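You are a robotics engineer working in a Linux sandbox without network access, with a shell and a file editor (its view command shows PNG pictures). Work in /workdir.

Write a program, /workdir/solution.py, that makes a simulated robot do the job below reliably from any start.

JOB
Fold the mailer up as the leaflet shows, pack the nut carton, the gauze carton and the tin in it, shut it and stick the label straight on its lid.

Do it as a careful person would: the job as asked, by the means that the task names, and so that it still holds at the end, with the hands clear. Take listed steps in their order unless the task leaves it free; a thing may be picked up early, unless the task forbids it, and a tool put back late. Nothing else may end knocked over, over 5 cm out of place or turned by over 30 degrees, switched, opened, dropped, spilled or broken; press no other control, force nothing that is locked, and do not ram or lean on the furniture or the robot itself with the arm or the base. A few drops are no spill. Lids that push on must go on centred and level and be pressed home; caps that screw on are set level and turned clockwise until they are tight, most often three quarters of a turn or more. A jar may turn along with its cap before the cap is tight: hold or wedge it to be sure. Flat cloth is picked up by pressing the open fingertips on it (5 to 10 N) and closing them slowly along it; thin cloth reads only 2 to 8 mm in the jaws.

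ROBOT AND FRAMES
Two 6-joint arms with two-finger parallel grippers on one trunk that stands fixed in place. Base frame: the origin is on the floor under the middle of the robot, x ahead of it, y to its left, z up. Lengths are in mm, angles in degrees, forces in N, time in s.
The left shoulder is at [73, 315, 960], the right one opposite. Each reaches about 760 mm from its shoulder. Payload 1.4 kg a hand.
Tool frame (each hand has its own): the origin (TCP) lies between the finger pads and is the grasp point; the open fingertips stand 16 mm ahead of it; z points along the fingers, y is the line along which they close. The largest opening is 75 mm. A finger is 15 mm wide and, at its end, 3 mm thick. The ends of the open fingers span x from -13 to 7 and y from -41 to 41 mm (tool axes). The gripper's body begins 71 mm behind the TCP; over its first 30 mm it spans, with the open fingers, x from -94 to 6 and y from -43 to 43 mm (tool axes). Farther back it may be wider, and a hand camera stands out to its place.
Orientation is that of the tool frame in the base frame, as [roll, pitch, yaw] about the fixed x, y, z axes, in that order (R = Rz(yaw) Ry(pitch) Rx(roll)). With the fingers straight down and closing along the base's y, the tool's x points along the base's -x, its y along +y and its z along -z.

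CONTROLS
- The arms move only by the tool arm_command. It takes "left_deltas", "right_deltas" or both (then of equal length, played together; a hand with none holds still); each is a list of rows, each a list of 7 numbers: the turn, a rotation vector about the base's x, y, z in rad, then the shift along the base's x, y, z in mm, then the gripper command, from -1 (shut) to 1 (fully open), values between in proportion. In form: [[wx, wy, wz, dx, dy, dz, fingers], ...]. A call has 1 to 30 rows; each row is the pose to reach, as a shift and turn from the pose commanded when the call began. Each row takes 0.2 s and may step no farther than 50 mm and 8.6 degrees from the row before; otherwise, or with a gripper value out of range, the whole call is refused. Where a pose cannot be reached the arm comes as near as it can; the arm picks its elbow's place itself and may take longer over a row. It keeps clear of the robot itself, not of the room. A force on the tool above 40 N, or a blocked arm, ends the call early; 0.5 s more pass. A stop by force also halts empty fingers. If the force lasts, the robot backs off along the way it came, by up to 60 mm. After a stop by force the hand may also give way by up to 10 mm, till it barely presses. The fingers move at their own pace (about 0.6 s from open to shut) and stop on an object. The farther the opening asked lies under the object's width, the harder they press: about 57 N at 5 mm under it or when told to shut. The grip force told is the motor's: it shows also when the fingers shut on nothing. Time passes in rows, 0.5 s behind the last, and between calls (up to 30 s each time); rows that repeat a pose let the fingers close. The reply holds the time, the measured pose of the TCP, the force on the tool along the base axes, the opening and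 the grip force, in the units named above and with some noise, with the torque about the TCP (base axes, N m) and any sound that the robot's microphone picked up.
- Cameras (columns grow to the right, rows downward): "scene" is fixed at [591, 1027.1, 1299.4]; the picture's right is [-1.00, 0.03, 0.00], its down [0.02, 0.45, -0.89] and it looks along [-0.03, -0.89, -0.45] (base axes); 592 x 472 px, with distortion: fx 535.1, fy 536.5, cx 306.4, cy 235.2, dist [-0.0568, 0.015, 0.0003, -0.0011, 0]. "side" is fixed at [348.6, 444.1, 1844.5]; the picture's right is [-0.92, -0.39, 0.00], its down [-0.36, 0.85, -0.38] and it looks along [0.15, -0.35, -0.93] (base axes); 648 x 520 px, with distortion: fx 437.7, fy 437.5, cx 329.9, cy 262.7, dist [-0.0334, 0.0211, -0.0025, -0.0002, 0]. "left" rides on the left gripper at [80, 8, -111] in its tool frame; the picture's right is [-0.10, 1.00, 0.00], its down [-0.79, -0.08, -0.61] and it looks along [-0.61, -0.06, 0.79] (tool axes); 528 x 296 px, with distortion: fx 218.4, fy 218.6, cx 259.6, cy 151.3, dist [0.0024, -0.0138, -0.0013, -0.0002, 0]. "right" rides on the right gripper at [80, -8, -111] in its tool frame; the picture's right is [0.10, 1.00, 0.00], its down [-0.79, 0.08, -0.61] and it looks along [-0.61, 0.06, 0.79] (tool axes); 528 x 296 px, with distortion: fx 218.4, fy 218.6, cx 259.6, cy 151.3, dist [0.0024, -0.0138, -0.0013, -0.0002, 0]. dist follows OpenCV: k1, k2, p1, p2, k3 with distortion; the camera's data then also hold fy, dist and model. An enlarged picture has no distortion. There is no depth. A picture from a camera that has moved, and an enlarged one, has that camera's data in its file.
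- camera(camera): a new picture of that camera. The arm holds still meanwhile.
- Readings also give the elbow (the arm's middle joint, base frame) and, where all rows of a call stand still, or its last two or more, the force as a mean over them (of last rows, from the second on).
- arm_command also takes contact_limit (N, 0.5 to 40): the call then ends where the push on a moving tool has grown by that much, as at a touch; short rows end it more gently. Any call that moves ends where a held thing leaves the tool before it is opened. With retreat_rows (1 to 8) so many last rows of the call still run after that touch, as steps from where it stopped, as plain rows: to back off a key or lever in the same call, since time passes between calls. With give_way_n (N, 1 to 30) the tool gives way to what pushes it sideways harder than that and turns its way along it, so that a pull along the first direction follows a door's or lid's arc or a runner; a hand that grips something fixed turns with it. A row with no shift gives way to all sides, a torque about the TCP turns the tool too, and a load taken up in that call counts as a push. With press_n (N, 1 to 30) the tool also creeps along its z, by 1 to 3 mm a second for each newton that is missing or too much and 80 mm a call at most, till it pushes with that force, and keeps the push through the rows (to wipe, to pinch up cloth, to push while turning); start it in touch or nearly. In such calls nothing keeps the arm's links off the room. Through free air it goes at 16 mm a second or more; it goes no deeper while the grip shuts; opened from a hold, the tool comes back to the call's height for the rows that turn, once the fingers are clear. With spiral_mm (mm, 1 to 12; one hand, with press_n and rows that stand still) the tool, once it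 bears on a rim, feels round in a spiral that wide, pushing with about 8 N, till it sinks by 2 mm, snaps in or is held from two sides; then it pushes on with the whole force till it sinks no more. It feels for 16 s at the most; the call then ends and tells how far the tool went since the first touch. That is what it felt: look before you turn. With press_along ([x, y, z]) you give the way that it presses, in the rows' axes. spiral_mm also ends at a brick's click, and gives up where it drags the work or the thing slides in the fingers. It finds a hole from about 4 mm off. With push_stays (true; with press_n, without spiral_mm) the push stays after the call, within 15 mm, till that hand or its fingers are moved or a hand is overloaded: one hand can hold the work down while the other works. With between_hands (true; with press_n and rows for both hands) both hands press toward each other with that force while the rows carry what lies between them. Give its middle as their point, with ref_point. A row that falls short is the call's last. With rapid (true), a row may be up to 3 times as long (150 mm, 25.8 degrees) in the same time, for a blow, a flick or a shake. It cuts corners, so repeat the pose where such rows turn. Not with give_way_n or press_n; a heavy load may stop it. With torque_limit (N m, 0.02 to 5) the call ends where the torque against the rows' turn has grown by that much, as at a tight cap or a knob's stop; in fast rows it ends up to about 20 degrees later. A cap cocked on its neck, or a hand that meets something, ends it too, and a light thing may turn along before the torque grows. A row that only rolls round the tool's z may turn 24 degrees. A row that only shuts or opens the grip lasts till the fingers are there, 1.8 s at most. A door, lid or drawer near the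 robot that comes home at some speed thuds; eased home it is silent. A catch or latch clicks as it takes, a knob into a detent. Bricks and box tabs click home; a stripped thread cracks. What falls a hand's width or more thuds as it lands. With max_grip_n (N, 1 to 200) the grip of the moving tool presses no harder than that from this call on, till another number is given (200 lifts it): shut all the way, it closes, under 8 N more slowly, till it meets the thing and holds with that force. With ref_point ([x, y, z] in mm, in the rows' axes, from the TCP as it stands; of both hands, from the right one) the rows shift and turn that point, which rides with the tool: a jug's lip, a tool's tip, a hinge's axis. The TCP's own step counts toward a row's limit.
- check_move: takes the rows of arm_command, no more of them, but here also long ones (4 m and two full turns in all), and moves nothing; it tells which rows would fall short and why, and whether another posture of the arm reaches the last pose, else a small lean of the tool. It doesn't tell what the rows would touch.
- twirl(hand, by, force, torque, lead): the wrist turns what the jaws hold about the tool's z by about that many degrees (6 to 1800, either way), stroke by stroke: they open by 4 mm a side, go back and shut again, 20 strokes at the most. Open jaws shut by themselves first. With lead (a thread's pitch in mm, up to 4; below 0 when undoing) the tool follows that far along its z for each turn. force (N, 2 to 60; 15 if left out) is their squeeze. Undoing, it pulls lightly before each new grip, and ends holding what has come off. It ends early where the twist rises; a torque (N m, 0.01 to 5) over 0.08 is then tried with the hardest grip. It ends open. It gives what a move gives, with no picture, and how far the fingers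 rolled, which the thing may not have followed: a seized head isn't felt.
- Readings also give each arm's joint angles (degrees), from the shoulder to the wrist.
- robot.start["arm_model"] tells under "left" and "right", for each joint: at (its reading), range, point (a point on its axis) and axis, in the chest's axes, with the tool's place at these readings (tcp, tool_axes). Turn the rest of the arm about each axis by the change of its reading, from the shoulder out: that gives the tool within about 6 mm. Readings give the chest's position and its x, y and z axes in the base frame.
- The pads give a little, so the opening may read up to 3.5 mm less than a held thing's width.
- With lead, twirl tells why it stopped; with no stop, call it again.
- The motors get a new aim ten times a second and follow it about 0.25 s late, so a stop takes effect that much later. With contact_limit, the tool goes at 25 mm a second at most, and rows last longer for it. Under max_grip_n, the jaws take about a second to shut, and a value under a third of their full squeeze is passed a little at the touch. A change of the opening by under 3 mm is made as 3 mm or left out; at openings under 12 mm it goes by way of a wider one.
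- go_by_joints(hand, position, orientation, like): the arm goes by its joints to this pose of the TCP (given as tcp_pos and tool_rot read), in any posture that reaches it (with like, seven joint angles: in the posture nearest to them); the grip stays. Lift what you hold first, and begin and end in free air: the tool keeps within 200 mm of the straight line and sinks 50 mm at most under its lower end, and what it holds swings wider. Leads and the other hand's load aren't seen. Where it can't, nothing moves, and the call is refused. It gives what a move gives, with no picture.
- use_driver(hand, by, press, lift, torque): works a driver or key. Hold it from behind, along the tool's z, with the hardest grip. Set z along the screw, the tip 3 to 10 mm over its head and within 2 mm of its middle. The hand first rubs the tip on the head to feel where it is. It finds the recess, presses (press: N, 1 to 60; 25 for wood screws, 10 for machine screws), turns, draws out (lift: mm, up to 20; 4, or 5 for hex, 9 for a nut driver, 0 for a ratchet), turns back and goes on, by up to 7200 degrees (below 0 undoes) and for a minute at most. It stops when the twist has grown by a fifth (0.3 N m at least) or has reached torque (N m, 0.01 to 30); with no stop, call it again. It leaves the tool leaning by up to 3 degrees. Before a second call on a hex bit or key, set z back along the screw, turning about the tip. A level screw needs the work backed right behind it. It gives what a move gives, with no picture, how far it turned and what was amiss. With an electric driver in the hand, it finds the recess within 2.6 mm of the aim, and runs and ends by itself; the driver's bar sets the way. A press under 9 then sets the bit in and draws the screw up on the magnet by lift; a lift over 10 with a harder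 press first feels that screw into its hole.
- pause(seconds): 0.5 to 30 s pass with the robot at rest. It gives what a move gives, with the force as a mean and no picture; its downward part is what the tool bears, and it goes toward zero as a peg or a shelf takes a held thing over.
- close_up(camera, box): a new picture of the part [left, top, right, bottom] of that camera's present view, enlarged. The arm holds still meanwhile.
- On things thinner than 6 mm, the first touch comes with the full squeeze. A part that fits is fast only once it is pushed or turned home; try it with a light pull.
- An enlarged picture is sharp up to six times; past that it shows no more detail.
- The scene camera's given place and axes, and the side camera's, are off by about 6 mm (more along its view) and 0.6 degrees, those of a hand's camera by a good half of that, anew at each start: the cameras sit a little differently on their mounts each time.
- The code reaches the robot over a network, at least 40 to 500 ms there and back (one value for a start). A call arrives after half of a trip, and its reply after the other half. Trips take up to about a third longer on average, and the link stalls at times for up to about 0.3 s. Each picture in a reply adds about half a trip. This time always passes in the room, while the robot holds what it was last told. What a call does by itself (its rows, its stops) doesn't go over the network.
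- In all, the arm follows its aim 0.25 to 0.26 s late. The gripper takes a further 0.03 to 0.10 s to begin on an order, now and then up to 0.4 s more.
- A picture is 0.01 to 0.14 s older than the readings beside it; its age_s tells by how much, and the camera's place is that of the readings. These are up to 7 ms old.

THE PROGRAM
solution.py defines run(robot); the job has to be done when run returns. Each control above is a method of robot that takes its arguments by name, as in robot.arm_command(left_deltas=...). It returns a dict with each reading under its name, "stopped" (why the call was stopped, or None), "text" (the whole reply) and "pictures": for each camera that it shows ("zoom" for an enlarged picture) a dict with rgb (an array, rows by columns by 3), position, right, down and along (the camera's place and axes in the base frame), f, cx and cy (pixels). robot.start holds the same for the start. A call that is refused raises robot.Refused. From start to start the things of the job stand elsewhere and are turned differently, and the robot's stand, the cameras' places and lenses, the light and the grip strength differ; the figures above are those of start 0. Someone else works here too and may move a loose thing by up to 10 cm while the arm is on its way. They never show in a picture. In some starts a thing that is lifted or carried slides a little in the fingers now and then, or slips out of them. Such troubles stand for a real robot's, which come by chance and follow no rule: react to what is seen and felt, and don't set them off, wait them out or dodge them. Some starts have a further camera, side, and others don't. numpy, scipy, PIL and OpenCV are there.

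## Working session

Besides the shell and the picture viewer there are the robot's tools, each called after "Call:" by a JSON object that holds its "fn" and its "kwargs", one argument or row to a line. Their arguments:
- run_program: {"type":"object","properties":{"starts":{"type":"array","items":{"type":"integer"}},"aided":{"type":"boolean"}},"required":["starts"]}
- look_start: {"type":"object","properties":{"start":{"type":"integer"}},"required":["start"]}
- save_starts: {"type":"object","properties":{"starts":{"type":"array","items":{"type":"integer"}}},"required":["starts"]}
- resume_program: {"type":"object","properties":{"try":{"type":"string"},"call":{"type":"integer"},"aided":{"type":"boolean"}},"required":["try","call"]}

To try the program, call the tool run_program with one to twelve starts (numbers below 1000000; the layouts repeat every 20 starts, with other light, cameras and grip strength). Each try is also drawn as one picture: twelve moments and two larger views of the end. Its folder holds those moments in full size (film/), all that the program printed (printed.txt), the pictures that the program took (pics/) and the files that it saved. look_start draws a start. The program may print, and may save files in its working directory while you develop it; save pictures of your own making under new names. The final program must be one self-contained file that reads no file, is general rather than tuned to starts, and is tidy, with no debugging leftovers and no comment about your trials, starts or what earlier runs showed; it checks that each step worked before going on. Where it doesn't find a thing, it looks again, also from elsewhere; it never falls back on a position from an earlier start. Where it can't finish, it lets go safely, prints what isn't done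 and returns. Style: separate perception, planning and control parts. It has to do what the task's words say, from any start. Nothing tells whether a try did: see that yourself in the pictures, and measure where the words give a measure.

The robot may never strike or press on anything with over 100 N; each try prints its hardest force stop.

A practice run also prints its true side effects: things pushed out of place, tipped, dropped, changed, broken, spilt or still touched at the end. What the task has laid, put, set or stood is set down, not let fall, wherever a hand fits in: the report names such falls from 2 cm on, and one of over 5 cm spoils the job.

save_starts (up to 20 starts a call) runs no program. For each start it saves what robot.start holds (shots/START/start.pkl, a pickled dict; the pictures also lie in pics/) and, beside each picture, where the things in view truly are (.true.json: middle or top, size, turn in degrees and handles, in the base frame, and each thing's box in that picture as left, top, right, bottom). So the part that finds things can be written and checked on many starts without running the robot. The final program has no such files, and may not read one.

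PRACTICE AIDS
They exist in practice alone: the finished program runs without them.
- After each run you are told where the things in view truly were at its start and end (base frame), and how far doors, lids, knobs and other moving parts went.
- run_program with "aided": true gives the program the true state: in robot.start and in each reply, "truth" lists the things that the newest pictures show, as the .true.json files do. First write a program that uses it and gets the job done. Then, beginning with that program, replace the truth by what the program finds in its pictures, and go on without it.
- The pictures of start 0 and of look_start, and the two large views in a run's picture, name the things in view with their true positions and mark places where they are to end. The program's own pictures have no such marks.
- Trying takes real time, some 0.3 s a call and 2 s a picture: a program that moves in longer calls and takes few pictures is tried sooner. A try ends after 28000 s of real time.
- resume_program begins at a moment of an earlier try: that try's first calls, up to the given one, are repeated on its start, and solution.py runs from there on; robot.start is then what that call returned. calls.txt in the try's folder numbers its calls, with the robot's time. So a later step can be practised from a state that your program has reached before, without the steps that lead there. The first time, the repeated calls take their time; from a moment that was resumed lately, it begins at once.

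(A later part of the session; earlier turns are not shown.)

```bash
cd /workdir && ls && cat mk.sh && wc -l src/*.py
```

```text
blank_rect.png
lay.py
leaflet.png
lib.py
mk.sh
pics
runs
shots
solution.py
src
start0
#!/bin/bash
# usage: mk.sh [run_dir checkpoint] < experiment   -> solution.py ; prints the call number to resume from
cd /workdir
cat src/geo.py src/model.py src/world.py $(ls src/see.py src/plan.py 2>/dev/null) src/ctl.py $(ls src/job.py 2>/dev/null) src/dev.py > lib.py
cp lib.py solution.py
if [ -n "$1" ]; then python3 - "$1" "$2" <<'PY'
import sys,glob,zlib,base64
d=glob.glob(f'runs/{sys.argv[1]}*')[0]
f=sorted(glob.glob(f'{d}/ck_{sys.argv[2]}_*.pkl'))[0];t=float(f.split('_')[-1][:-4])
L=[l.split() for l in open(d+'/calls.txt') if 'pause' in l]
print('resume',d.split('/')[1],'call',min(L,key=lambda l:abs(float(l[1])-t))[:2],t)
open('solution.py','a').write(f"\nCK='{base64.b64encode(zlib.compress(open(f,'rb').read())).decode()}'\n")
PY
fi
cat >> solution.py
  189 src/ctl.py
   60 src/dev.py
   60 src/exp.py
  123 src/geo.py
  132 src/model.py
  349 src/world.py
  913 total
```

```bash
cd /workdir && cat src/geo.py src/model.py
```

```text
import numpy as np
import cv2
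from scipy.optimize import nnls
from scipy.spatial.transform import Rotation

TABLE = 740.0
UP = np.array([0.0, 0.0, 1.0])


def vec(*v):
    return np.array(v, float)


def unit(v):
    v = np.asarray(v, float)
    return v / np.linalg.norm(v)


def rot(axis, degrees):
    return cv2.Rodrigues(unit(axis) * np.radians(degrees))[0]


def rot_of(rotvec):
    return cv2.Rodrigues(np.asarray(rotvec, float))[0]


def rotvec_of(R):
    return Rotation.from_matrix(R).as_rotvec()


def frame(R=None, p=None):
    T = np.eye(4)
    if R is not None:
        T[:3, :3] = R
    if p is not None:
        T[:3, 3] = p
    return T


def inverse(T):
    return frame(T[:3, :3].T, -T[:3, :3].T @ T[:3, 3])


def apply(T, points):
    return np.asarray(points, float) @ T[:3, :3].T + T[:3, 3]


def flat_frame(x, y, yaw, z=TABLE):
    return frame(rot(UP, yaw), (x, y, z))


def yaw_of(T):
    return np.degrees(np.arctan2(T[1, 0], T[0, 0]))


def wrap(a, period=360.0):
    return (a + period / 2) % period - period / 2


def blend(A, B, s):
    return frame(rot_of(s * rotvec_of(B[:3, :3] @ A[:3, :3].T)) @ A[:3, :3], (1 - s) * A[:3, 3] + s * B[:3, 3])


def apart(A, B):
    """Distance (mm) and angle (degrees) between two poses."""
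    return (np.linalg.norm(A[:3, 3] - B[:3, 3]),
            np.degrees(np.linalg.norm(rotvec_of(B[:3, :3] @ A[:3, :3].T))))


def aim(z, x):
    """Tool orientation with the fingers along z and the camera's side towards x."""
    z = unit(z)
    y = unit(np.cross(z, x))
    return np.column_stack([np.cross(y, z), y, z])


BASE = {'left': vec(60, 300, 960), 'right': vec(60, -300, 960)}
SIDE = {'left': 1.0, 'right': -1.0}
LIMITS = np.array([[-148, 173], [-88, 118], [2, 175], [-88, 88], [2, 178], [-118, 118]], float)
UPPER, FORE, FORE_BEND, WRIST = 264.0, np.hypot(245, 60), np.arctan2(60, 245), 74.0
WRIST_IN_TOOL = vec(-44, 0, -166.3)


def joints_for(hand, T):
    """Joint angles (degrees) that put the tool at T, or None out of reach."""
    w = apply(T, WRIST_IN_TOOL) - BASE[hand]
    swing = np.arctan2(w[1], w[0])
    c, s = np.cos(swing), np.sin(swing)
    R = np.array([[c, s, 0], [-s, c, 0], [0, 0, 1]]) @ T[:3, :3]
    pitch = np.arctan2(-R[2, 2], R[0, 2])
    yaw = np.arcsin(np.clip(R[1, 2], -1, 1))
    roll = np.arctan2(R[1, 0], R[1, 1])
    r = np.hypot(w[0], w[1]) - 20 - WRIST * np.cos(pitch)
    z = w[2] + WRIST * np.sin(pitch)
    bend = (r * r + z * z - UPPER ** 2 - FORE ** 2) / (2 * UPPER * FORE)
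    if abs(bend) > 1:
        return None
    bend = np.arccos(bend)
    q2 = np.arctan2(r, z) - np.arctan2(FORE * np.sin(bend), UPPER + FORE * np.cos(bend))
    q3 = bend + FORE_BEND
    q4 = pitch - q2 - (q3 - np.pi / 2)
    k = SIDE[hand]
    return np.degrees([-k * swing, q2, q3, q4, np.pi / 2 + k * yaw, -k * roll])


def link_frames(hand, q):
    """Frames after each of the six joints, then the tool's."""
    k = SIDE[hand]
    steps = [(BASE[hand], UP, -k * q[0]), ((20, 0, 0), (0, 1, 0), q[1]), ((0, 0, UPPER), (0, 1, 0), q[2] - 90),
             ((245, 0, 60), (0, 1, 0), q[3]), ((WRIST, 0, 0), UP, k * (q[4] - 90)), ((0, 0, 0), (1, 0, 0), -k * q[5])]
    T, out = np.eye(4), []
    for p, axis, angle in steps:
        T = T @ frame(rot(axis, angle), p)
        out.append(T)
    return out + [T @ frame(rot((0, 1, 0), 90), (166.3, 0, -44))]


def reach_margin(hand, T):
    """How many degrees the tightest joint has left at this tool pose."""
    q = joints_for(hand, T)
    if q is None:
        return -90.0
    return min((q - LIMITS[:, 0]).min(), (LIMITS[:, 1] - q).min(), q[2] - 25)


CARD = 3.0


def _mirrored(half):
    return half + [(-x, y) for x, y in half[::-1]]


def _panels():
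    """name: (parent, point on the crease, direction in which the panel leaves it, outline, indices of creased edges)."""
    ear = [(85, 56.8), (129.7, 56.8), (133.6, 60.7), (133.6, 106.2), (108.9, 120.3), (85, 122)]
    panels = {
        'base': (None, (0, 0), (1, 0), _mirrored([(88.3, -54.1), (88.3, 54.1)]), (0, 1, 2, 3)),
        'front': ('base', (0, -54.1), (0, -1), _mirrored([(1e-3, -113), (5.4, -114.5), (9.4, -118.5), (10.9, -123.9),
                                                          (85, -123.9), (85, -54.1)]), (4, 5, 6)),
        'back': ('base', (0, 54.1), (0, 1), _mirrored([(85, 54.1), (85, 125.2)]), (0, 1, 2, 3)),
        'lid': ('back', (0, 125.2), (0, 1), _mirrored([(77, 125.2), (77, 229)]), (0, 1, 2, 3)),
        'tuck': ('lid', (0, 229), (0, 1), _mirrored([(71.9, 229), (71.9, 270.6), (70.3, 278.6), (65.5, 286),
                                                     (58.4, 290.7), (50.2, 292.4)]), (11,)),
    }
    for tag, k in (('L', -1), ('R', 1)):
        sided = {
            'front_ear': ('front', 85, [(x, -y) for x, y in ear], (5,)),
            'back_ear': ('back', 85, ear, (5,)),
            'outer': ('base', 88.3, [(88.3, -55), (159.2, -55), (159.2, 55), (88.3, 55)], (1, 3)),
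            'top': ('outer' + tag, 159.2, [(159.2, -51), (166.1, -51), (166.1, 51), (159.2, 51)], (1, 3)),
            'inner': ('top' + tag, 166.1, [(166.1, -51), (233, -47.9), (233, -38.5), (235.8, -37), (235.8, -19),
                                           (233, -17.5), (233, 17.5), (235.8, 19), (235.8, 37), (233, 38.5),
                                           (233, 47.9), (166.1, 51)], (11,)),
            'wing': ('lid', 77, [(77, 126.8), (86.5, 128), (96.8, 131.7), (107.2, 137.7), (117.3, 146.3),
                                 (127.5, 157.2), (137.7, 170.3), (137.7, 199.7), (77, 221.3)], (8,)),
        }
        for name, (parent, x0, outline, creased) in sided.items():
            panels[name + tag] = (parent, (k * x0, 0), (k, 0), [(k * x, y) for x, y in outline], creased)
    return panels


PANELS = _panels()
CREASES = [name for name in PANELS if name != 'base']


def panel_frames(base, folds):
    """For each panel, the frame that takes its points in the flat blank to where they are."""
    frames = {'base': base}
    for name in CREASES:
        parent, point, out = PANELS[name][:3]
        R = rot((out[1], -out[0], 0), folds.get(name, 0.0))
        pivot = vec(*point, CARD / 2)
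        frames[name] = frames[parent] @ frame(R, pivot - R @ pivot)
    return frames


def _block(x0, x1, y0, y1, z0, z1):
    return np.array([(x, y, z) for x in (x0, x1) for y in (y0, y1) for z in (z0, z1)], float)


def hand_solids(hand, gap):
    """Convex pieces of a gripper (corner points, tool frame): fingers first, then body and camera."""
    sections = [(16, -3.5, 2), (-9, -21, 5.5), (-35, -45, 16), (-49, -62, 22), (-62, -93, 22)]
    solids = []
    for k in (-1, 1):
        rings = [[(x, k * (gap / 2 + y), z) for x in (back, 6.5) for y in (0, thick)] for z, back, thick in sections]
        solids += [np.array(a + b, float) for a, b in zip(rings, rings[1:])]
    wide = max(43, gap / 2 + 22)
    y = 8 * SIDE[hand]
    return solids + [_block(-94, 6.5, -wide, wide, -71, -60), _block(-88, 4, -43, 43, -90, -71),
                     _block(-94, -12, -32, 32, -200, -90), _block(-12, 80, y - 6, y + 6, -128, -116),
                     _block(74, 106, y - 13, y + 13, -138, -105)]


ARM_SOLIDS = [(1, _block(-35, 35, -38, 38, -35, 300)), (2, _block(-35, 280, -38, 38, 20, 95)),
              (3, _block(-30, 105, -35, 35, -30, 100))]


def hand_camera_mount(hand):
    return MOUNTS[hand]


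MOUNTS = {}


class View:
    """A picture with its camera; pose takes camera axes (right, down, along) to the base frame."""

    def __init__(self, picture, camera=None, postures=None):
        self.rgb, self.camera, self.postures = picture['rgb'], camera, postures
        u, _, vt = np.linalg.svd(np.column_stack([picture['right'], picture['down'], picture['along']]))
        self.pose = self.given = frame(u @ vt, picture['position'])
        if camera in BASE:
            self.mount = hand_camera_mount(camera)
        self.f = vec(picture['f'], picture.get('fy', picture['f']))
        self.centre = vec(picture['cx'], picture['cy'])
        self.dist = np.array(picture.get('dist', np.zeros(5)), float)
        self.size = vec(self.rgb.shape[1], self.rgb.shape[0])
        self.mask = np.zeros(self.rgb.shape[:2], np.uint8)
        log = np.log(cv2.GaussianBlur(self.rgb.astype(np.float32), (0, 0), 0.7) + 40)
        red = np.exp(log[..., 0])
        level = cv2.GaussianBlur(cv2.dilate(red, np.ones((9, 9))), (0, 0), 2)
        tint = cv2.GaussianBlur(log[..., 0] - log[..., 2], (0, 0), 0.7)
        self.slope_x, self.slope_y = (np.dstack([cv2.Sobel(red, -1, *d, scale=1 / 8) / level,
                                                 cv2.Sobel(tint, -1, *d, scale=1 / 8)]) for d in ((1, 0), (0, 1)))
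        self.card = np.clip((tint - 0.15) / 0.1, 0, 1)

    def project(self, points, pose=None):
        c = apply(inverse(self.pose if pose is None else pose), points)
        n = np.clip(c[..., :2] / np.maximum(c[..., 2:], 5.0), -20, 20)
        x, y = n[..., 0], n[..., 1]
        r2 = np.minimum(x * x + y * y, 2.2)
        k1, k2, p1, p2 = self.dist[:4]
        xs, ys = np.clip(x, -1.5, 1.5), np.clip(y, -1.5, 1.5)
        bent = np.stack([2 * p1 * xs * ys + p2 * (r2 + 2 * xs * xs), p1 * (r2 + 2 * ys * ys) + 2 * p2 * xs * ys], -1)
        return (n * (1 + k1 * r2 + k2 * r2 * r2)[..., None] + bent) * self.f + self.centre

    def rays(self, pixels):
        K = np.array([[self.f[0], 0, self.centre[0]], [0, self.f[1], self.centre[1]], [0, 0, 1]])
        n = cv2.undistortPoints(np.asarray(pixels, float).reshape(-1, 1, 2), K, self.dist)[:, 0]
        return np.column_stack([n, np.ones(len(n))]) @ self.pose[:3, :3].T

    def on_level(self, pixels, z):
        d = self.rays(pixels)
        return self.pose[:3, 3] + d * ((z - self.pose[2, 3]) / np.minimum(d[:, 2], -1e-3))[:, None]

    def inside(self, pixels, border=2):
        return ((pixels >= border) & (pixels <= self.size - 1 - border)).all(-1)


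def sample(image, pixels):
    p = np.asarray(pixels, np.float32)
    flat = p.reshape(-1, p.shape[-2] if p.ndim > 2 else 1, 2)
    out = cv2.remap(image, flat[..., 0], flat[..., 1], cv2.INTER_LINEAR, borderMode=cv2.BORDER_REPLICATE)
    return out.reshape(p.shape[:-1] + image.shape[2:])
```

```bash
cd /workdir && cat src/world.py
```

```text
HANDS = ('left', 'right')
TIP = vec(1.5, 0, 16)
TIP_CORNER = vec(6.0, 0, 15.7)
LINK_MASSES = ((1, 1.47, (0, 0, 130)), (2, 0.98, (120, 0, 54)), (3, 0.47, (60, 0, 55)), (4, 0.4, (0, 0, 0)),
               (5, 0.7, (70, 0, 0)))
MID_JOINTS = vec(35, 40, 85, 35, 90, 0)


def small_move(p):
    """Pose from a rotation vector in degrees and a shift."""
    return frame(rot_of(np.radians(p[:3])), p[3:6])


def joint_axes(hand, frames):
    k = SIDE[hand]
    return np.array([-k * frames[0][:3, 2], frames[1][:3, 1], frames[2][:3, 1], frames[3][:3, 1],
                     k * frames[4][:3, 2], -k * frames[5][:3, 0]])


def joint_levers(hand, frames, point):
    """How a point that rides on the tool moves with each joint (mm per radian)."""
    return np.cross(joint_axes(hand, frames), point - np.array([F[:3, 3] for F in frames[:6]]))


def weight_torques(hand, q):
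    frames, torque = link_frames(hand, q), np.zeros(6)
    for link, mass, centre in LINK_MASSES:
        torque[:link + 1] -= 9.81e-3 * mass * joint_levers(hand, frames, apply(frames[link], centre))[:link + 1, 2]
    return torque


class Posture:
    """What one arm reads: joint angles, the way each joint last moved, and the opening."""

    def __init__(self, hand, q, heading, gap):
        self.hand, self.q, self.heading, self.gap = hand, np.array(q, float), np.array(heading, float), gap
        self.weight = weight_torques(hand, self.q)

    def true_frames(self, p):
        """Link frames under the arm errors p: zero, gain, sag and play of the joints, the foot's seat, the wrist."""
        q = self.q + p[0:6] + p[6:12] * (self.q - MID_JOINTS) / 100 + p[12:18] * self.weight - p[18:24] * self.heading
        foot = frame(p=BASE[self.hand])
        seat = foot @ small_move(p[24:30]) @ inverse(foot)
        frames = [seat @ F for F in link_frames(self.hand, q)]
        stretch = p[36] * frames[1][:3, 2] + p[37] * frames[2][:3, 0] + p[38] * frames[3][:3, 0] + \
            p[39] * frames[2][:3, 1] + frames[6][:3, :3] @ p[40:43]
        frames[6][:3, 3] += stretch
        return frames


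ARM_MEAN = np.r_[np.zeros(12), 0, .03, .2, .3, .2, 0, .18, .08, .05, .03, .12, .05, np.zeros(19)]
ARM_SPREAD = np.r_[1, 1, 1, 1.8, 1.8, 2.5, [1.0] * 6, 0, .08, .15, .4, .6, 0, [.06] * 6, .3, .3, .1, 1.5, 1.5, 1.5,
                   .4, .4, .4, 2.5, 2.5, 3.5, [.7] * 4, .3, .3, .5] + 1e-4


def _edge_samples():
    """Points along the cut edges: panel index, place in the flat blank, outward normal."""
    rows = []
    for index, (name, (_, _, _, outline, creased)) in enumerate(PANELS.items()):
        o = np.array(outline, float)
        turn = np.sign(cv2.contourArea(o.astype(np.float32), True))
        for i, (a, b) in enumerate(zip(o, np.roll(o, -1, 0))):
            length = np.linalg.norm(b - a)
            if i in creased or length < 5 or (name.startswith('inner') and i in (3, 7)):
                continue
            n, t = int(length / 5) + 1, (b - a) / length
            rows += [(index, *(a + (b - a) * (j + .5) / n), turn * t[1], -turn * t[0]) for j in range(n)]
    rows += [(0, k * x, j * y, k * n, 0) for k in (-1, 1) for j in (-1, 1) for y in (21, 26, 31, 36)
             for x, n in ((78.7, 1), (83.4, -1))]
    rows = np.array(rows)
    return rows[:, 0].astype(int), rows[:, 1:3], rows[:, 3:5]


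EDGE_PANEL, EDGE_POINT, EDGE_NORMAL = _edge_samples()
MAP_ORIGIN = vec(-340, -230)


def _outline_maps():
    """For each panel, the distance (mm, below zero within it) from its outline, on a millimetre grid."""
    maps = {}
    for name, panel in PANELS.items():
        mask = np.zeros((630, 680), np.uint8)
        cv2.fillPoly(mask, [np.round((np.array(panel[3]) - MAP_ORIGIN) * 16).astype(np.int32)], 1, shift=4)
        maps[name] = cv2.distanceTransform(1 - mask, cv2.DIST_L2, 5) - cv2.distanceTransform(mask, cv2.DIST_L2, 5)
    return maps


OUTLINE_MAPS = _outline_maps()


def off_outline(name, flat):
    cells = np.clip(np.round(flat[..., :2] - MAP_ORIGIN), 0, (679, 629)).astype(int)
    return OUTLINE_MAPS[name][cells[..., 1], cells[..., 0]]


def carried_by(crease):
    """The panels that turn with a crease."""
    out = [crease]
    for name in CREASES:
        if PANELS[name][0] in out:
            out.append(name)
    return out


CARRIES = np.array([[name in carried_by(crease) for name in PANELS] for crease in CREASES])


class World:
    """Running estimate (a Kalman filter) of the mailer's place and folds and of the errors of arms and cameras."""

    def __init__(self):
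        parts = [('place', np.zeros(6), [30, 30, .05, .02, .02, 10]), ('folds', np.zeros(16), np.full(16, .05))]
        parts += [(hand, ARM_MEAN, ARM_SPREAD) for hand in HANDS]
        parts += [(camera, np.zeros(6), [.6, .6, .6, 6, 6, 10]) for camera in ('scene', 'side')]
        self.at, n = {}, 0
        for name, mean, _ in parts:
            self.at[name] = np.arange(n, n + len(mean))
            n += len(mean)
        self.x = np.concatenate([p[1] for p in parts])
        self.cov = np.diag(np.concatenate([p[2] for p in parts]) ** 2.0)

    @property
    def base(self):
        x, y, z, rx, ry, yaw = self.x[:6]
        return flat_frame(x, y, yaw, TABLE + z) @ small_move([rx, ry, 0, 0, 0, 0])

    @property
    def ground(self):
        """The mailer's frame, laid flat on the table."""
        return flat_frame(self.x[0], self.x[1], self.x[5])

    @property
    def folds(self):
        return dict(zip(CREASES, self.x[self.at['folds']]))

    def panels(self, **folds):
        return panel_frames(self.base, {**self.folds, **folds})

    def tool(self, posture):
        return posture.true_frames(self.x[self.at[posture.hand]])[-1]

    def _forget(self, index, value, spread):
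        self.cov[index, :] = self.cov[:, index] = 0
        self.cov[index, index] = spread ** 2
        if value is not None:
            self.x[index] = value

    def expect(self, crease, angle=None, spread=10.0):
        self._forget(6 + CREASES.index(crease), angle, spread)

    def doubt(self, crease):
        i = 6 + CREASES.index(crease)
        return np.sqrt(self.cov[i, i])

    def may_have_slid(self, mm, degrees, to=None):
        if to is not None:
            self.x[[0, 1, 5]] = to[0, 3], to[1, 3], yaw_of(to)
        self.cov[[0, 1, 5], [0, 1, 5]] += vec(mm, mm, degrees) ** 2

    def camera_pose(self, view, p=None):
        p = self.x[self.at[view.camera]] if p is None else p
        if view.camera in HANDS:
            return view.postures[view.camera].true_frames(p)[-1] @ view.mount @ small_move(p[30:36])
        return view.given @ small_move(p)

    def _camera_slopes(self, view):
        """How the camera moves in its own axes with each of its error terms."""
        p = self.x[self.at[view.camera]]
        back = inverse(self.camera_pose(view, p))
        steps = [back @ self.camera_pose(view, p + 1e-3 * e) for e in np.eye(len(p))]
        return np.array([np.r_[np.degrees([D[2, 1], D[0, 2], D[1, 0]]), D[:3, 3]] for D in steps]).T / 1e-3

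    def robot_mask(self, view):
        """The pixels in which the robot's arms may stand."""
        mask = np.zeros(view.rgb.shape[:2], np.uint8)
        back = inverse(view.pose)
        for hand, posture in view.postures.items():
            frames = posture.true_frames(self.x[self.at[hand]])
            solids = [apply(frames[6], s) for s in hand_solids(hand, posture.gap)]
            if hand == view.camera:
                solids, slack = solids[:-2], 1.5
            else:
                solids += [apply(frames[link], s) for link, s in ARM_SOLIDS]
                slack = 4.0
            for solid in solids:
                depth = apply(back, solid)[:, 2]
                if depth.max() > 20:
                    hull = cv2.convexHull(np.round(view.project(solid)).astype(np.int32))
                    cv2.fillConvexPoly(mask, hull, 1)
                    cv2.polylines(mask, [hull], True, 1, 1 + int(2 * slack * view.f[0] / max(depth.mean(), 60)))
        return mask

    def edges_in(self, view, frames, which=slice(None)):
        """The edge samples on the faces turned to the camera: points, pixels, normals in the picture,
        width of the dark cut face in pixels, and whether nothing hides them."""
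        eye = view.pose[:3, 3]
        panel = EDGE_PANEL[which]
        F = np.array([frames[name] for name in PANELS])[panel]
        points = np.einsum('nij,nj->ni', F[:, :3, :2], EDGE_POINT[which]) + F[:, :3, 3]
        out = np.einsum('nij,nj->ni', F[:, :3, :2], EDGE_NORMAL[which])
        face = F[:, :3, 2]
        height = ((eye - points) * face).sum(1) - CARD / 2
        points = points + face * CARD * (height > 0)[:, None]
        face = face * np.sign(height)[:, None]
        pixels, ahead, beyond, under = view.project(np.array([points, points + np.cross(face, out), points + out,
                                                              points - CARD * face]))
        along = ahead - pixels
        normals = np.column_stack([along[:, 1], -along[:, 0]]) / (np.linalg.norm(along, axis=1)[:, None] + 1e-9)
        normals *= np.sign(((beyond - pixels) * normals).sum(1))[:, None]
        distance = np.linalg.norm(eye - points, axis=1)
        seen = view.inside(pixels, 4) & ((points - eye) @ view.pose[:3, 2] > 25) & (np.abs(height) > 0.08 * distance)
        seen &= sample(view.mask, pixels) == 0
        for index, name in enumerate(PANELS):
            back = inverse(frames[name])
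            p, e = apply(back, points), apply(back, eye)
            for level in (0.3, CARD - 0.3):
                t = (level - p[:, 2]) / (e[2] - p[:, 2] + 1e-9)
                hit = off_outline(name, p + t[:, None] * (e - p)) < 1.0
                seen &= ~(hit & (t * distance > 1.5) & (t < 1) & (panel != index))
        return points, pixels, normals, ((under - pixels) * normals).sum(1), seen

    def _slopes(self, view, frames, points, normals, panel):
        """How far each edge sample moves along its normal with the mailer's terms, and with the camera's pose."""
        here = view.project(points)
        pull = np.column_stack([((view.project(points + .01 * e) - here) * normals).sum(1) / .01 for e in np.eye(3)])
        degree = np.pi / 180
        turn = np.cross(points - frames['base'][:3, 3], pull) * degree
        columns = [pull, turn @ frames['base'][:3, :2], turn[:, 2:]]
        for crease, carried in zip(CREASES, CARRIES):
            F, (_, point, out) = frames[crease], PANELS[crease][:3]
            axis, pivot = F[:3, :3] @ (out[1], -out[0], 0), apply(F, (*point, CARD / 2))
            columns.append((np.cross(points - pivot, pull) @ axis * degree * carried[panel])[:, None])
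        R = view.pose[:3, :3]
        return np.hstack(columns), -np.hstack([np.cross(points - view.pose[:3, 3], pull) @ R * degree, pull @ R])

    def observe(self, views, rounds=7):
        """Fit the model's edges to the pictures. Returns, for each panel, how many samples were found of how many
        should have been seen."""
        n = len(self.x)
        wobble = np.concatenate([[.08] * 3 + [.35] * 3 if v.camera in HANDS else [.004] * 3 + [.05] * 3 for v in views])
        prior = np.zeros((n + len(wobble),) * 2)
        prior[:n, :n], prior[n:, n:] = self.cov, np.diag(wobble ** 2)
        start = np.r_[self.x, np.zeros(len(wobble))]
        state, cov, firm = start.copy(), prior, np.linalg.inv(prior)
        slopes = [self._camera_slopes(v) for v in views]
        for step in range(rounds):
            frames, batches = self.panels(), []
            counts = np.zeros((len(PANELS), 2), int)
            for k, view in enumerate(views):
                own = np.arange(n + 6 * k, n + 6 * k + 6)
                view.pose = self.camera_pose(view) @ small_move(state[own])
                if step % 3 == 0:
                    view.mask = self.robot_mask(view)
                points, pixels, normals, cut, seen = self.edges_in(view, frames)
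                if not seen.any():
                    continue
                J = np.zeros((seen.sum(), len(state)))
                J[:, :22], J[:, own] = self._slopes(view, frames, points[seen], normals[seen], EDGE_PANEL[seen])
                J[:, self.at[view.camera]] = J[:, own] @ slopes[k]
                scale = view.f[0] / np.linalg.norm(points[seen] - view.pose[:3, 3], axis=1)
                noise = np.hypot(0.45, 0.4 * scale)
                unsure = np.sqrt(((J @ (prior * 0.2 ** step + (cov if step else 0))) * J).sum(1))
                window = np.hypot(unsure, noise)
                offset, found = find_edges(view, pixels[seen], normals[seen], cut[seen], window)
                np.add.at(counts, EDGE_PANEL[seen], np.column_stack([found & (np.abs(offset) < 2 * noise), found | True]))
                batches.append((J[found], offset[found], noise[found], window[found]))
            if not batches:
                break
            J, offset, noise, window = (np.concatenate(b) for b in zip(*batches))
            change = np.zeros(len(state))
            for narrow in (2.0, 1.2, 0.8, 0.6):
                width = np.maximum(narrow * window, 1.5 * noise)
                weight = 1 / (1 + ((offset - J @ change) / width) ** 2) ** 2 / (noise ** 2 + (0.5 * window) ** 2)
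                cov = np.linalg.inv(firm + J.T @ (J * weight[:, None]))
                change = cov @ (J.T @ (weight * offset) - firm @ (state - start))
            state += change
            self.x = state[:n].copy()
        self.cov = (cov[:n, :n] + cov[:n, :n].T) / 2
        return dict(zip(PANELS, counts))

    def observe_fingertips(self, view):
        """Find the hand camera's seat from where its picture shows the fingertips. Returns how many it found."""
        hand = view.camera
        gap, terms = view.postures[hand].gap, self.at[hand][30:36]
        corners = [TIP_CORNER + (0, y, 0) for y in ([0] if gap < 2 else [-gap / 2 - 1, gap / 2 + 1])]
        found = 0
        for corner in corners:
            def pixel(p, point=corner):
                return view.project(point, view.mount @ small_move(p))
            here = pixel(self.x[terms])
            seen = find_fingertip(view, here, unit(here - pixel(self.x[terms], corner - (0, 0, 5))))
            if seen is None:
                continue
            H = np.zeros((2, len(self.x)))
            H[:, terms] = np.array([(pixel(self.x[terms] + .01 * e) - here) / .01 for e in np.eye(6)]).T
            S = H @ self.cov @ H.T + np.eye(2) * (view.f[0] / 800) ** 2
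            if (seen - here) @ np.linalg.solve(S, seen - here) < 20:
                gain = self.cov @ H.T @ np.linalg.inv(S)
                self.x, self.cov = self.x + gain @ (seen - here), self.cov - gain @ S @ gain.T
                found += 1
        return found


def find_fingertip(view, guess, ahead):
    """The end of the dark finger that points along `ahead` near the pixel `guess`, against a light ground."""
    step = view.f[0] / 146 / 5
    across = vec(ahead[1], -ahead[0])
    a, b = np.mgrid[-60:61, -60:61] * step
    patch = sample(view.rgb, guess + a[..., None] * ahead + b[..., None] * across).astype(np.float32).mean(2)
    patch = cv2.GaussianBlur(patch, (0, 0), 0.8)
    dark, light = np.percentile(patch, 3), np.percentile(patch, 60)
    count, labels = cv2.connectedComponents((patch < (dark + light) / 2).astype(np.uint8))
    roots = labels[0][labels[0] > 0]
    if light - dark < 30 or not len(roots):
        return None
    rows, columns = np.nonzero(labels == np.bincount(roots).argmax())
    end = rows > rows.max() - 8
    if rows.max() > 115 or np.ptp(columns[end]) > 35:
        return None
    return guess + ((rows.max() - 60) * ahead + (columns[end].mean() - 60) * across) * step


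def edge_strength(view, pixels, normals, cut, offsets):
    """How much the picture looks like a card edge at these offsets along each sample's normal."""
    at = pixels[:, None] + normals[:, None] * offsets[..., None]
    along = np.column_stack([normals[:, 1], -normals[:, 0]])[:, None] * 1.5
    slope = sum(sample(view.slope_x, at + k * along) * normals[:, None, :1] +
                sample(view.slope_y, at + k * along) * normals[:, None, 1:] for k in (-1, 0, 1)) / 3
    darker, greyer = -slope[..., 0], np.maximum(-slope[..., 1], 0)
    strength = np.where((cut > 0.8)[:, None], np.maximum(darker, 0), np.maximum(darker, -0.6 * darker) + greyer)
    return strength * (view.inside(at) & (sample(view.mask, at) == 0))


def find_edges(view, pixels, normals, cut, window):
    """For each sample, the offset of the likeliest edge within about three windows, and whether there is one."""
    reach = np.clip(3 * window, 2.5, 45)
    half = int(np.clip(reach.max(), 10, 45))
    offsets = reach[:, None] * np.linspace(-1, 1, 2 * half + 1)
    strength = edge_strength(view, pixels, normals, cut, offsets)
    card = sample(view.card, pixels[:, None] + normals[:, None] * (offsets - 2.5)[..., None])
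    peak = (strength[:, 1:-1] >= strength[:, :-2]) & (strength[:, 1:-1] > strength[:, 2:])
    peak &= (strength[:, :-2] > 0) & (strength[:, 2:] > 0) & (strength[:, 1:-1] > 0.018)
    merit = (np.tanh(strength / 0.08) * (0.15 + card) * np.exp(-1.5 * (offsets / reach[:, None]) ** 2))[:, 1:-1] * peak
    rows, best = np.arange(len(pixels)), merit.argmax(1) + 1
    a, b, c = strength[rows, best - 1], strength[rows, best], strength[rows, best + 1]
    shift = 0.5 * (a - c) / np.minimum(a - 2 * b + c, -1e-9)
    return offsets[rows, best] + np.clip(shift, -1, 1) * reach / half, merit.max(1) > 0
```

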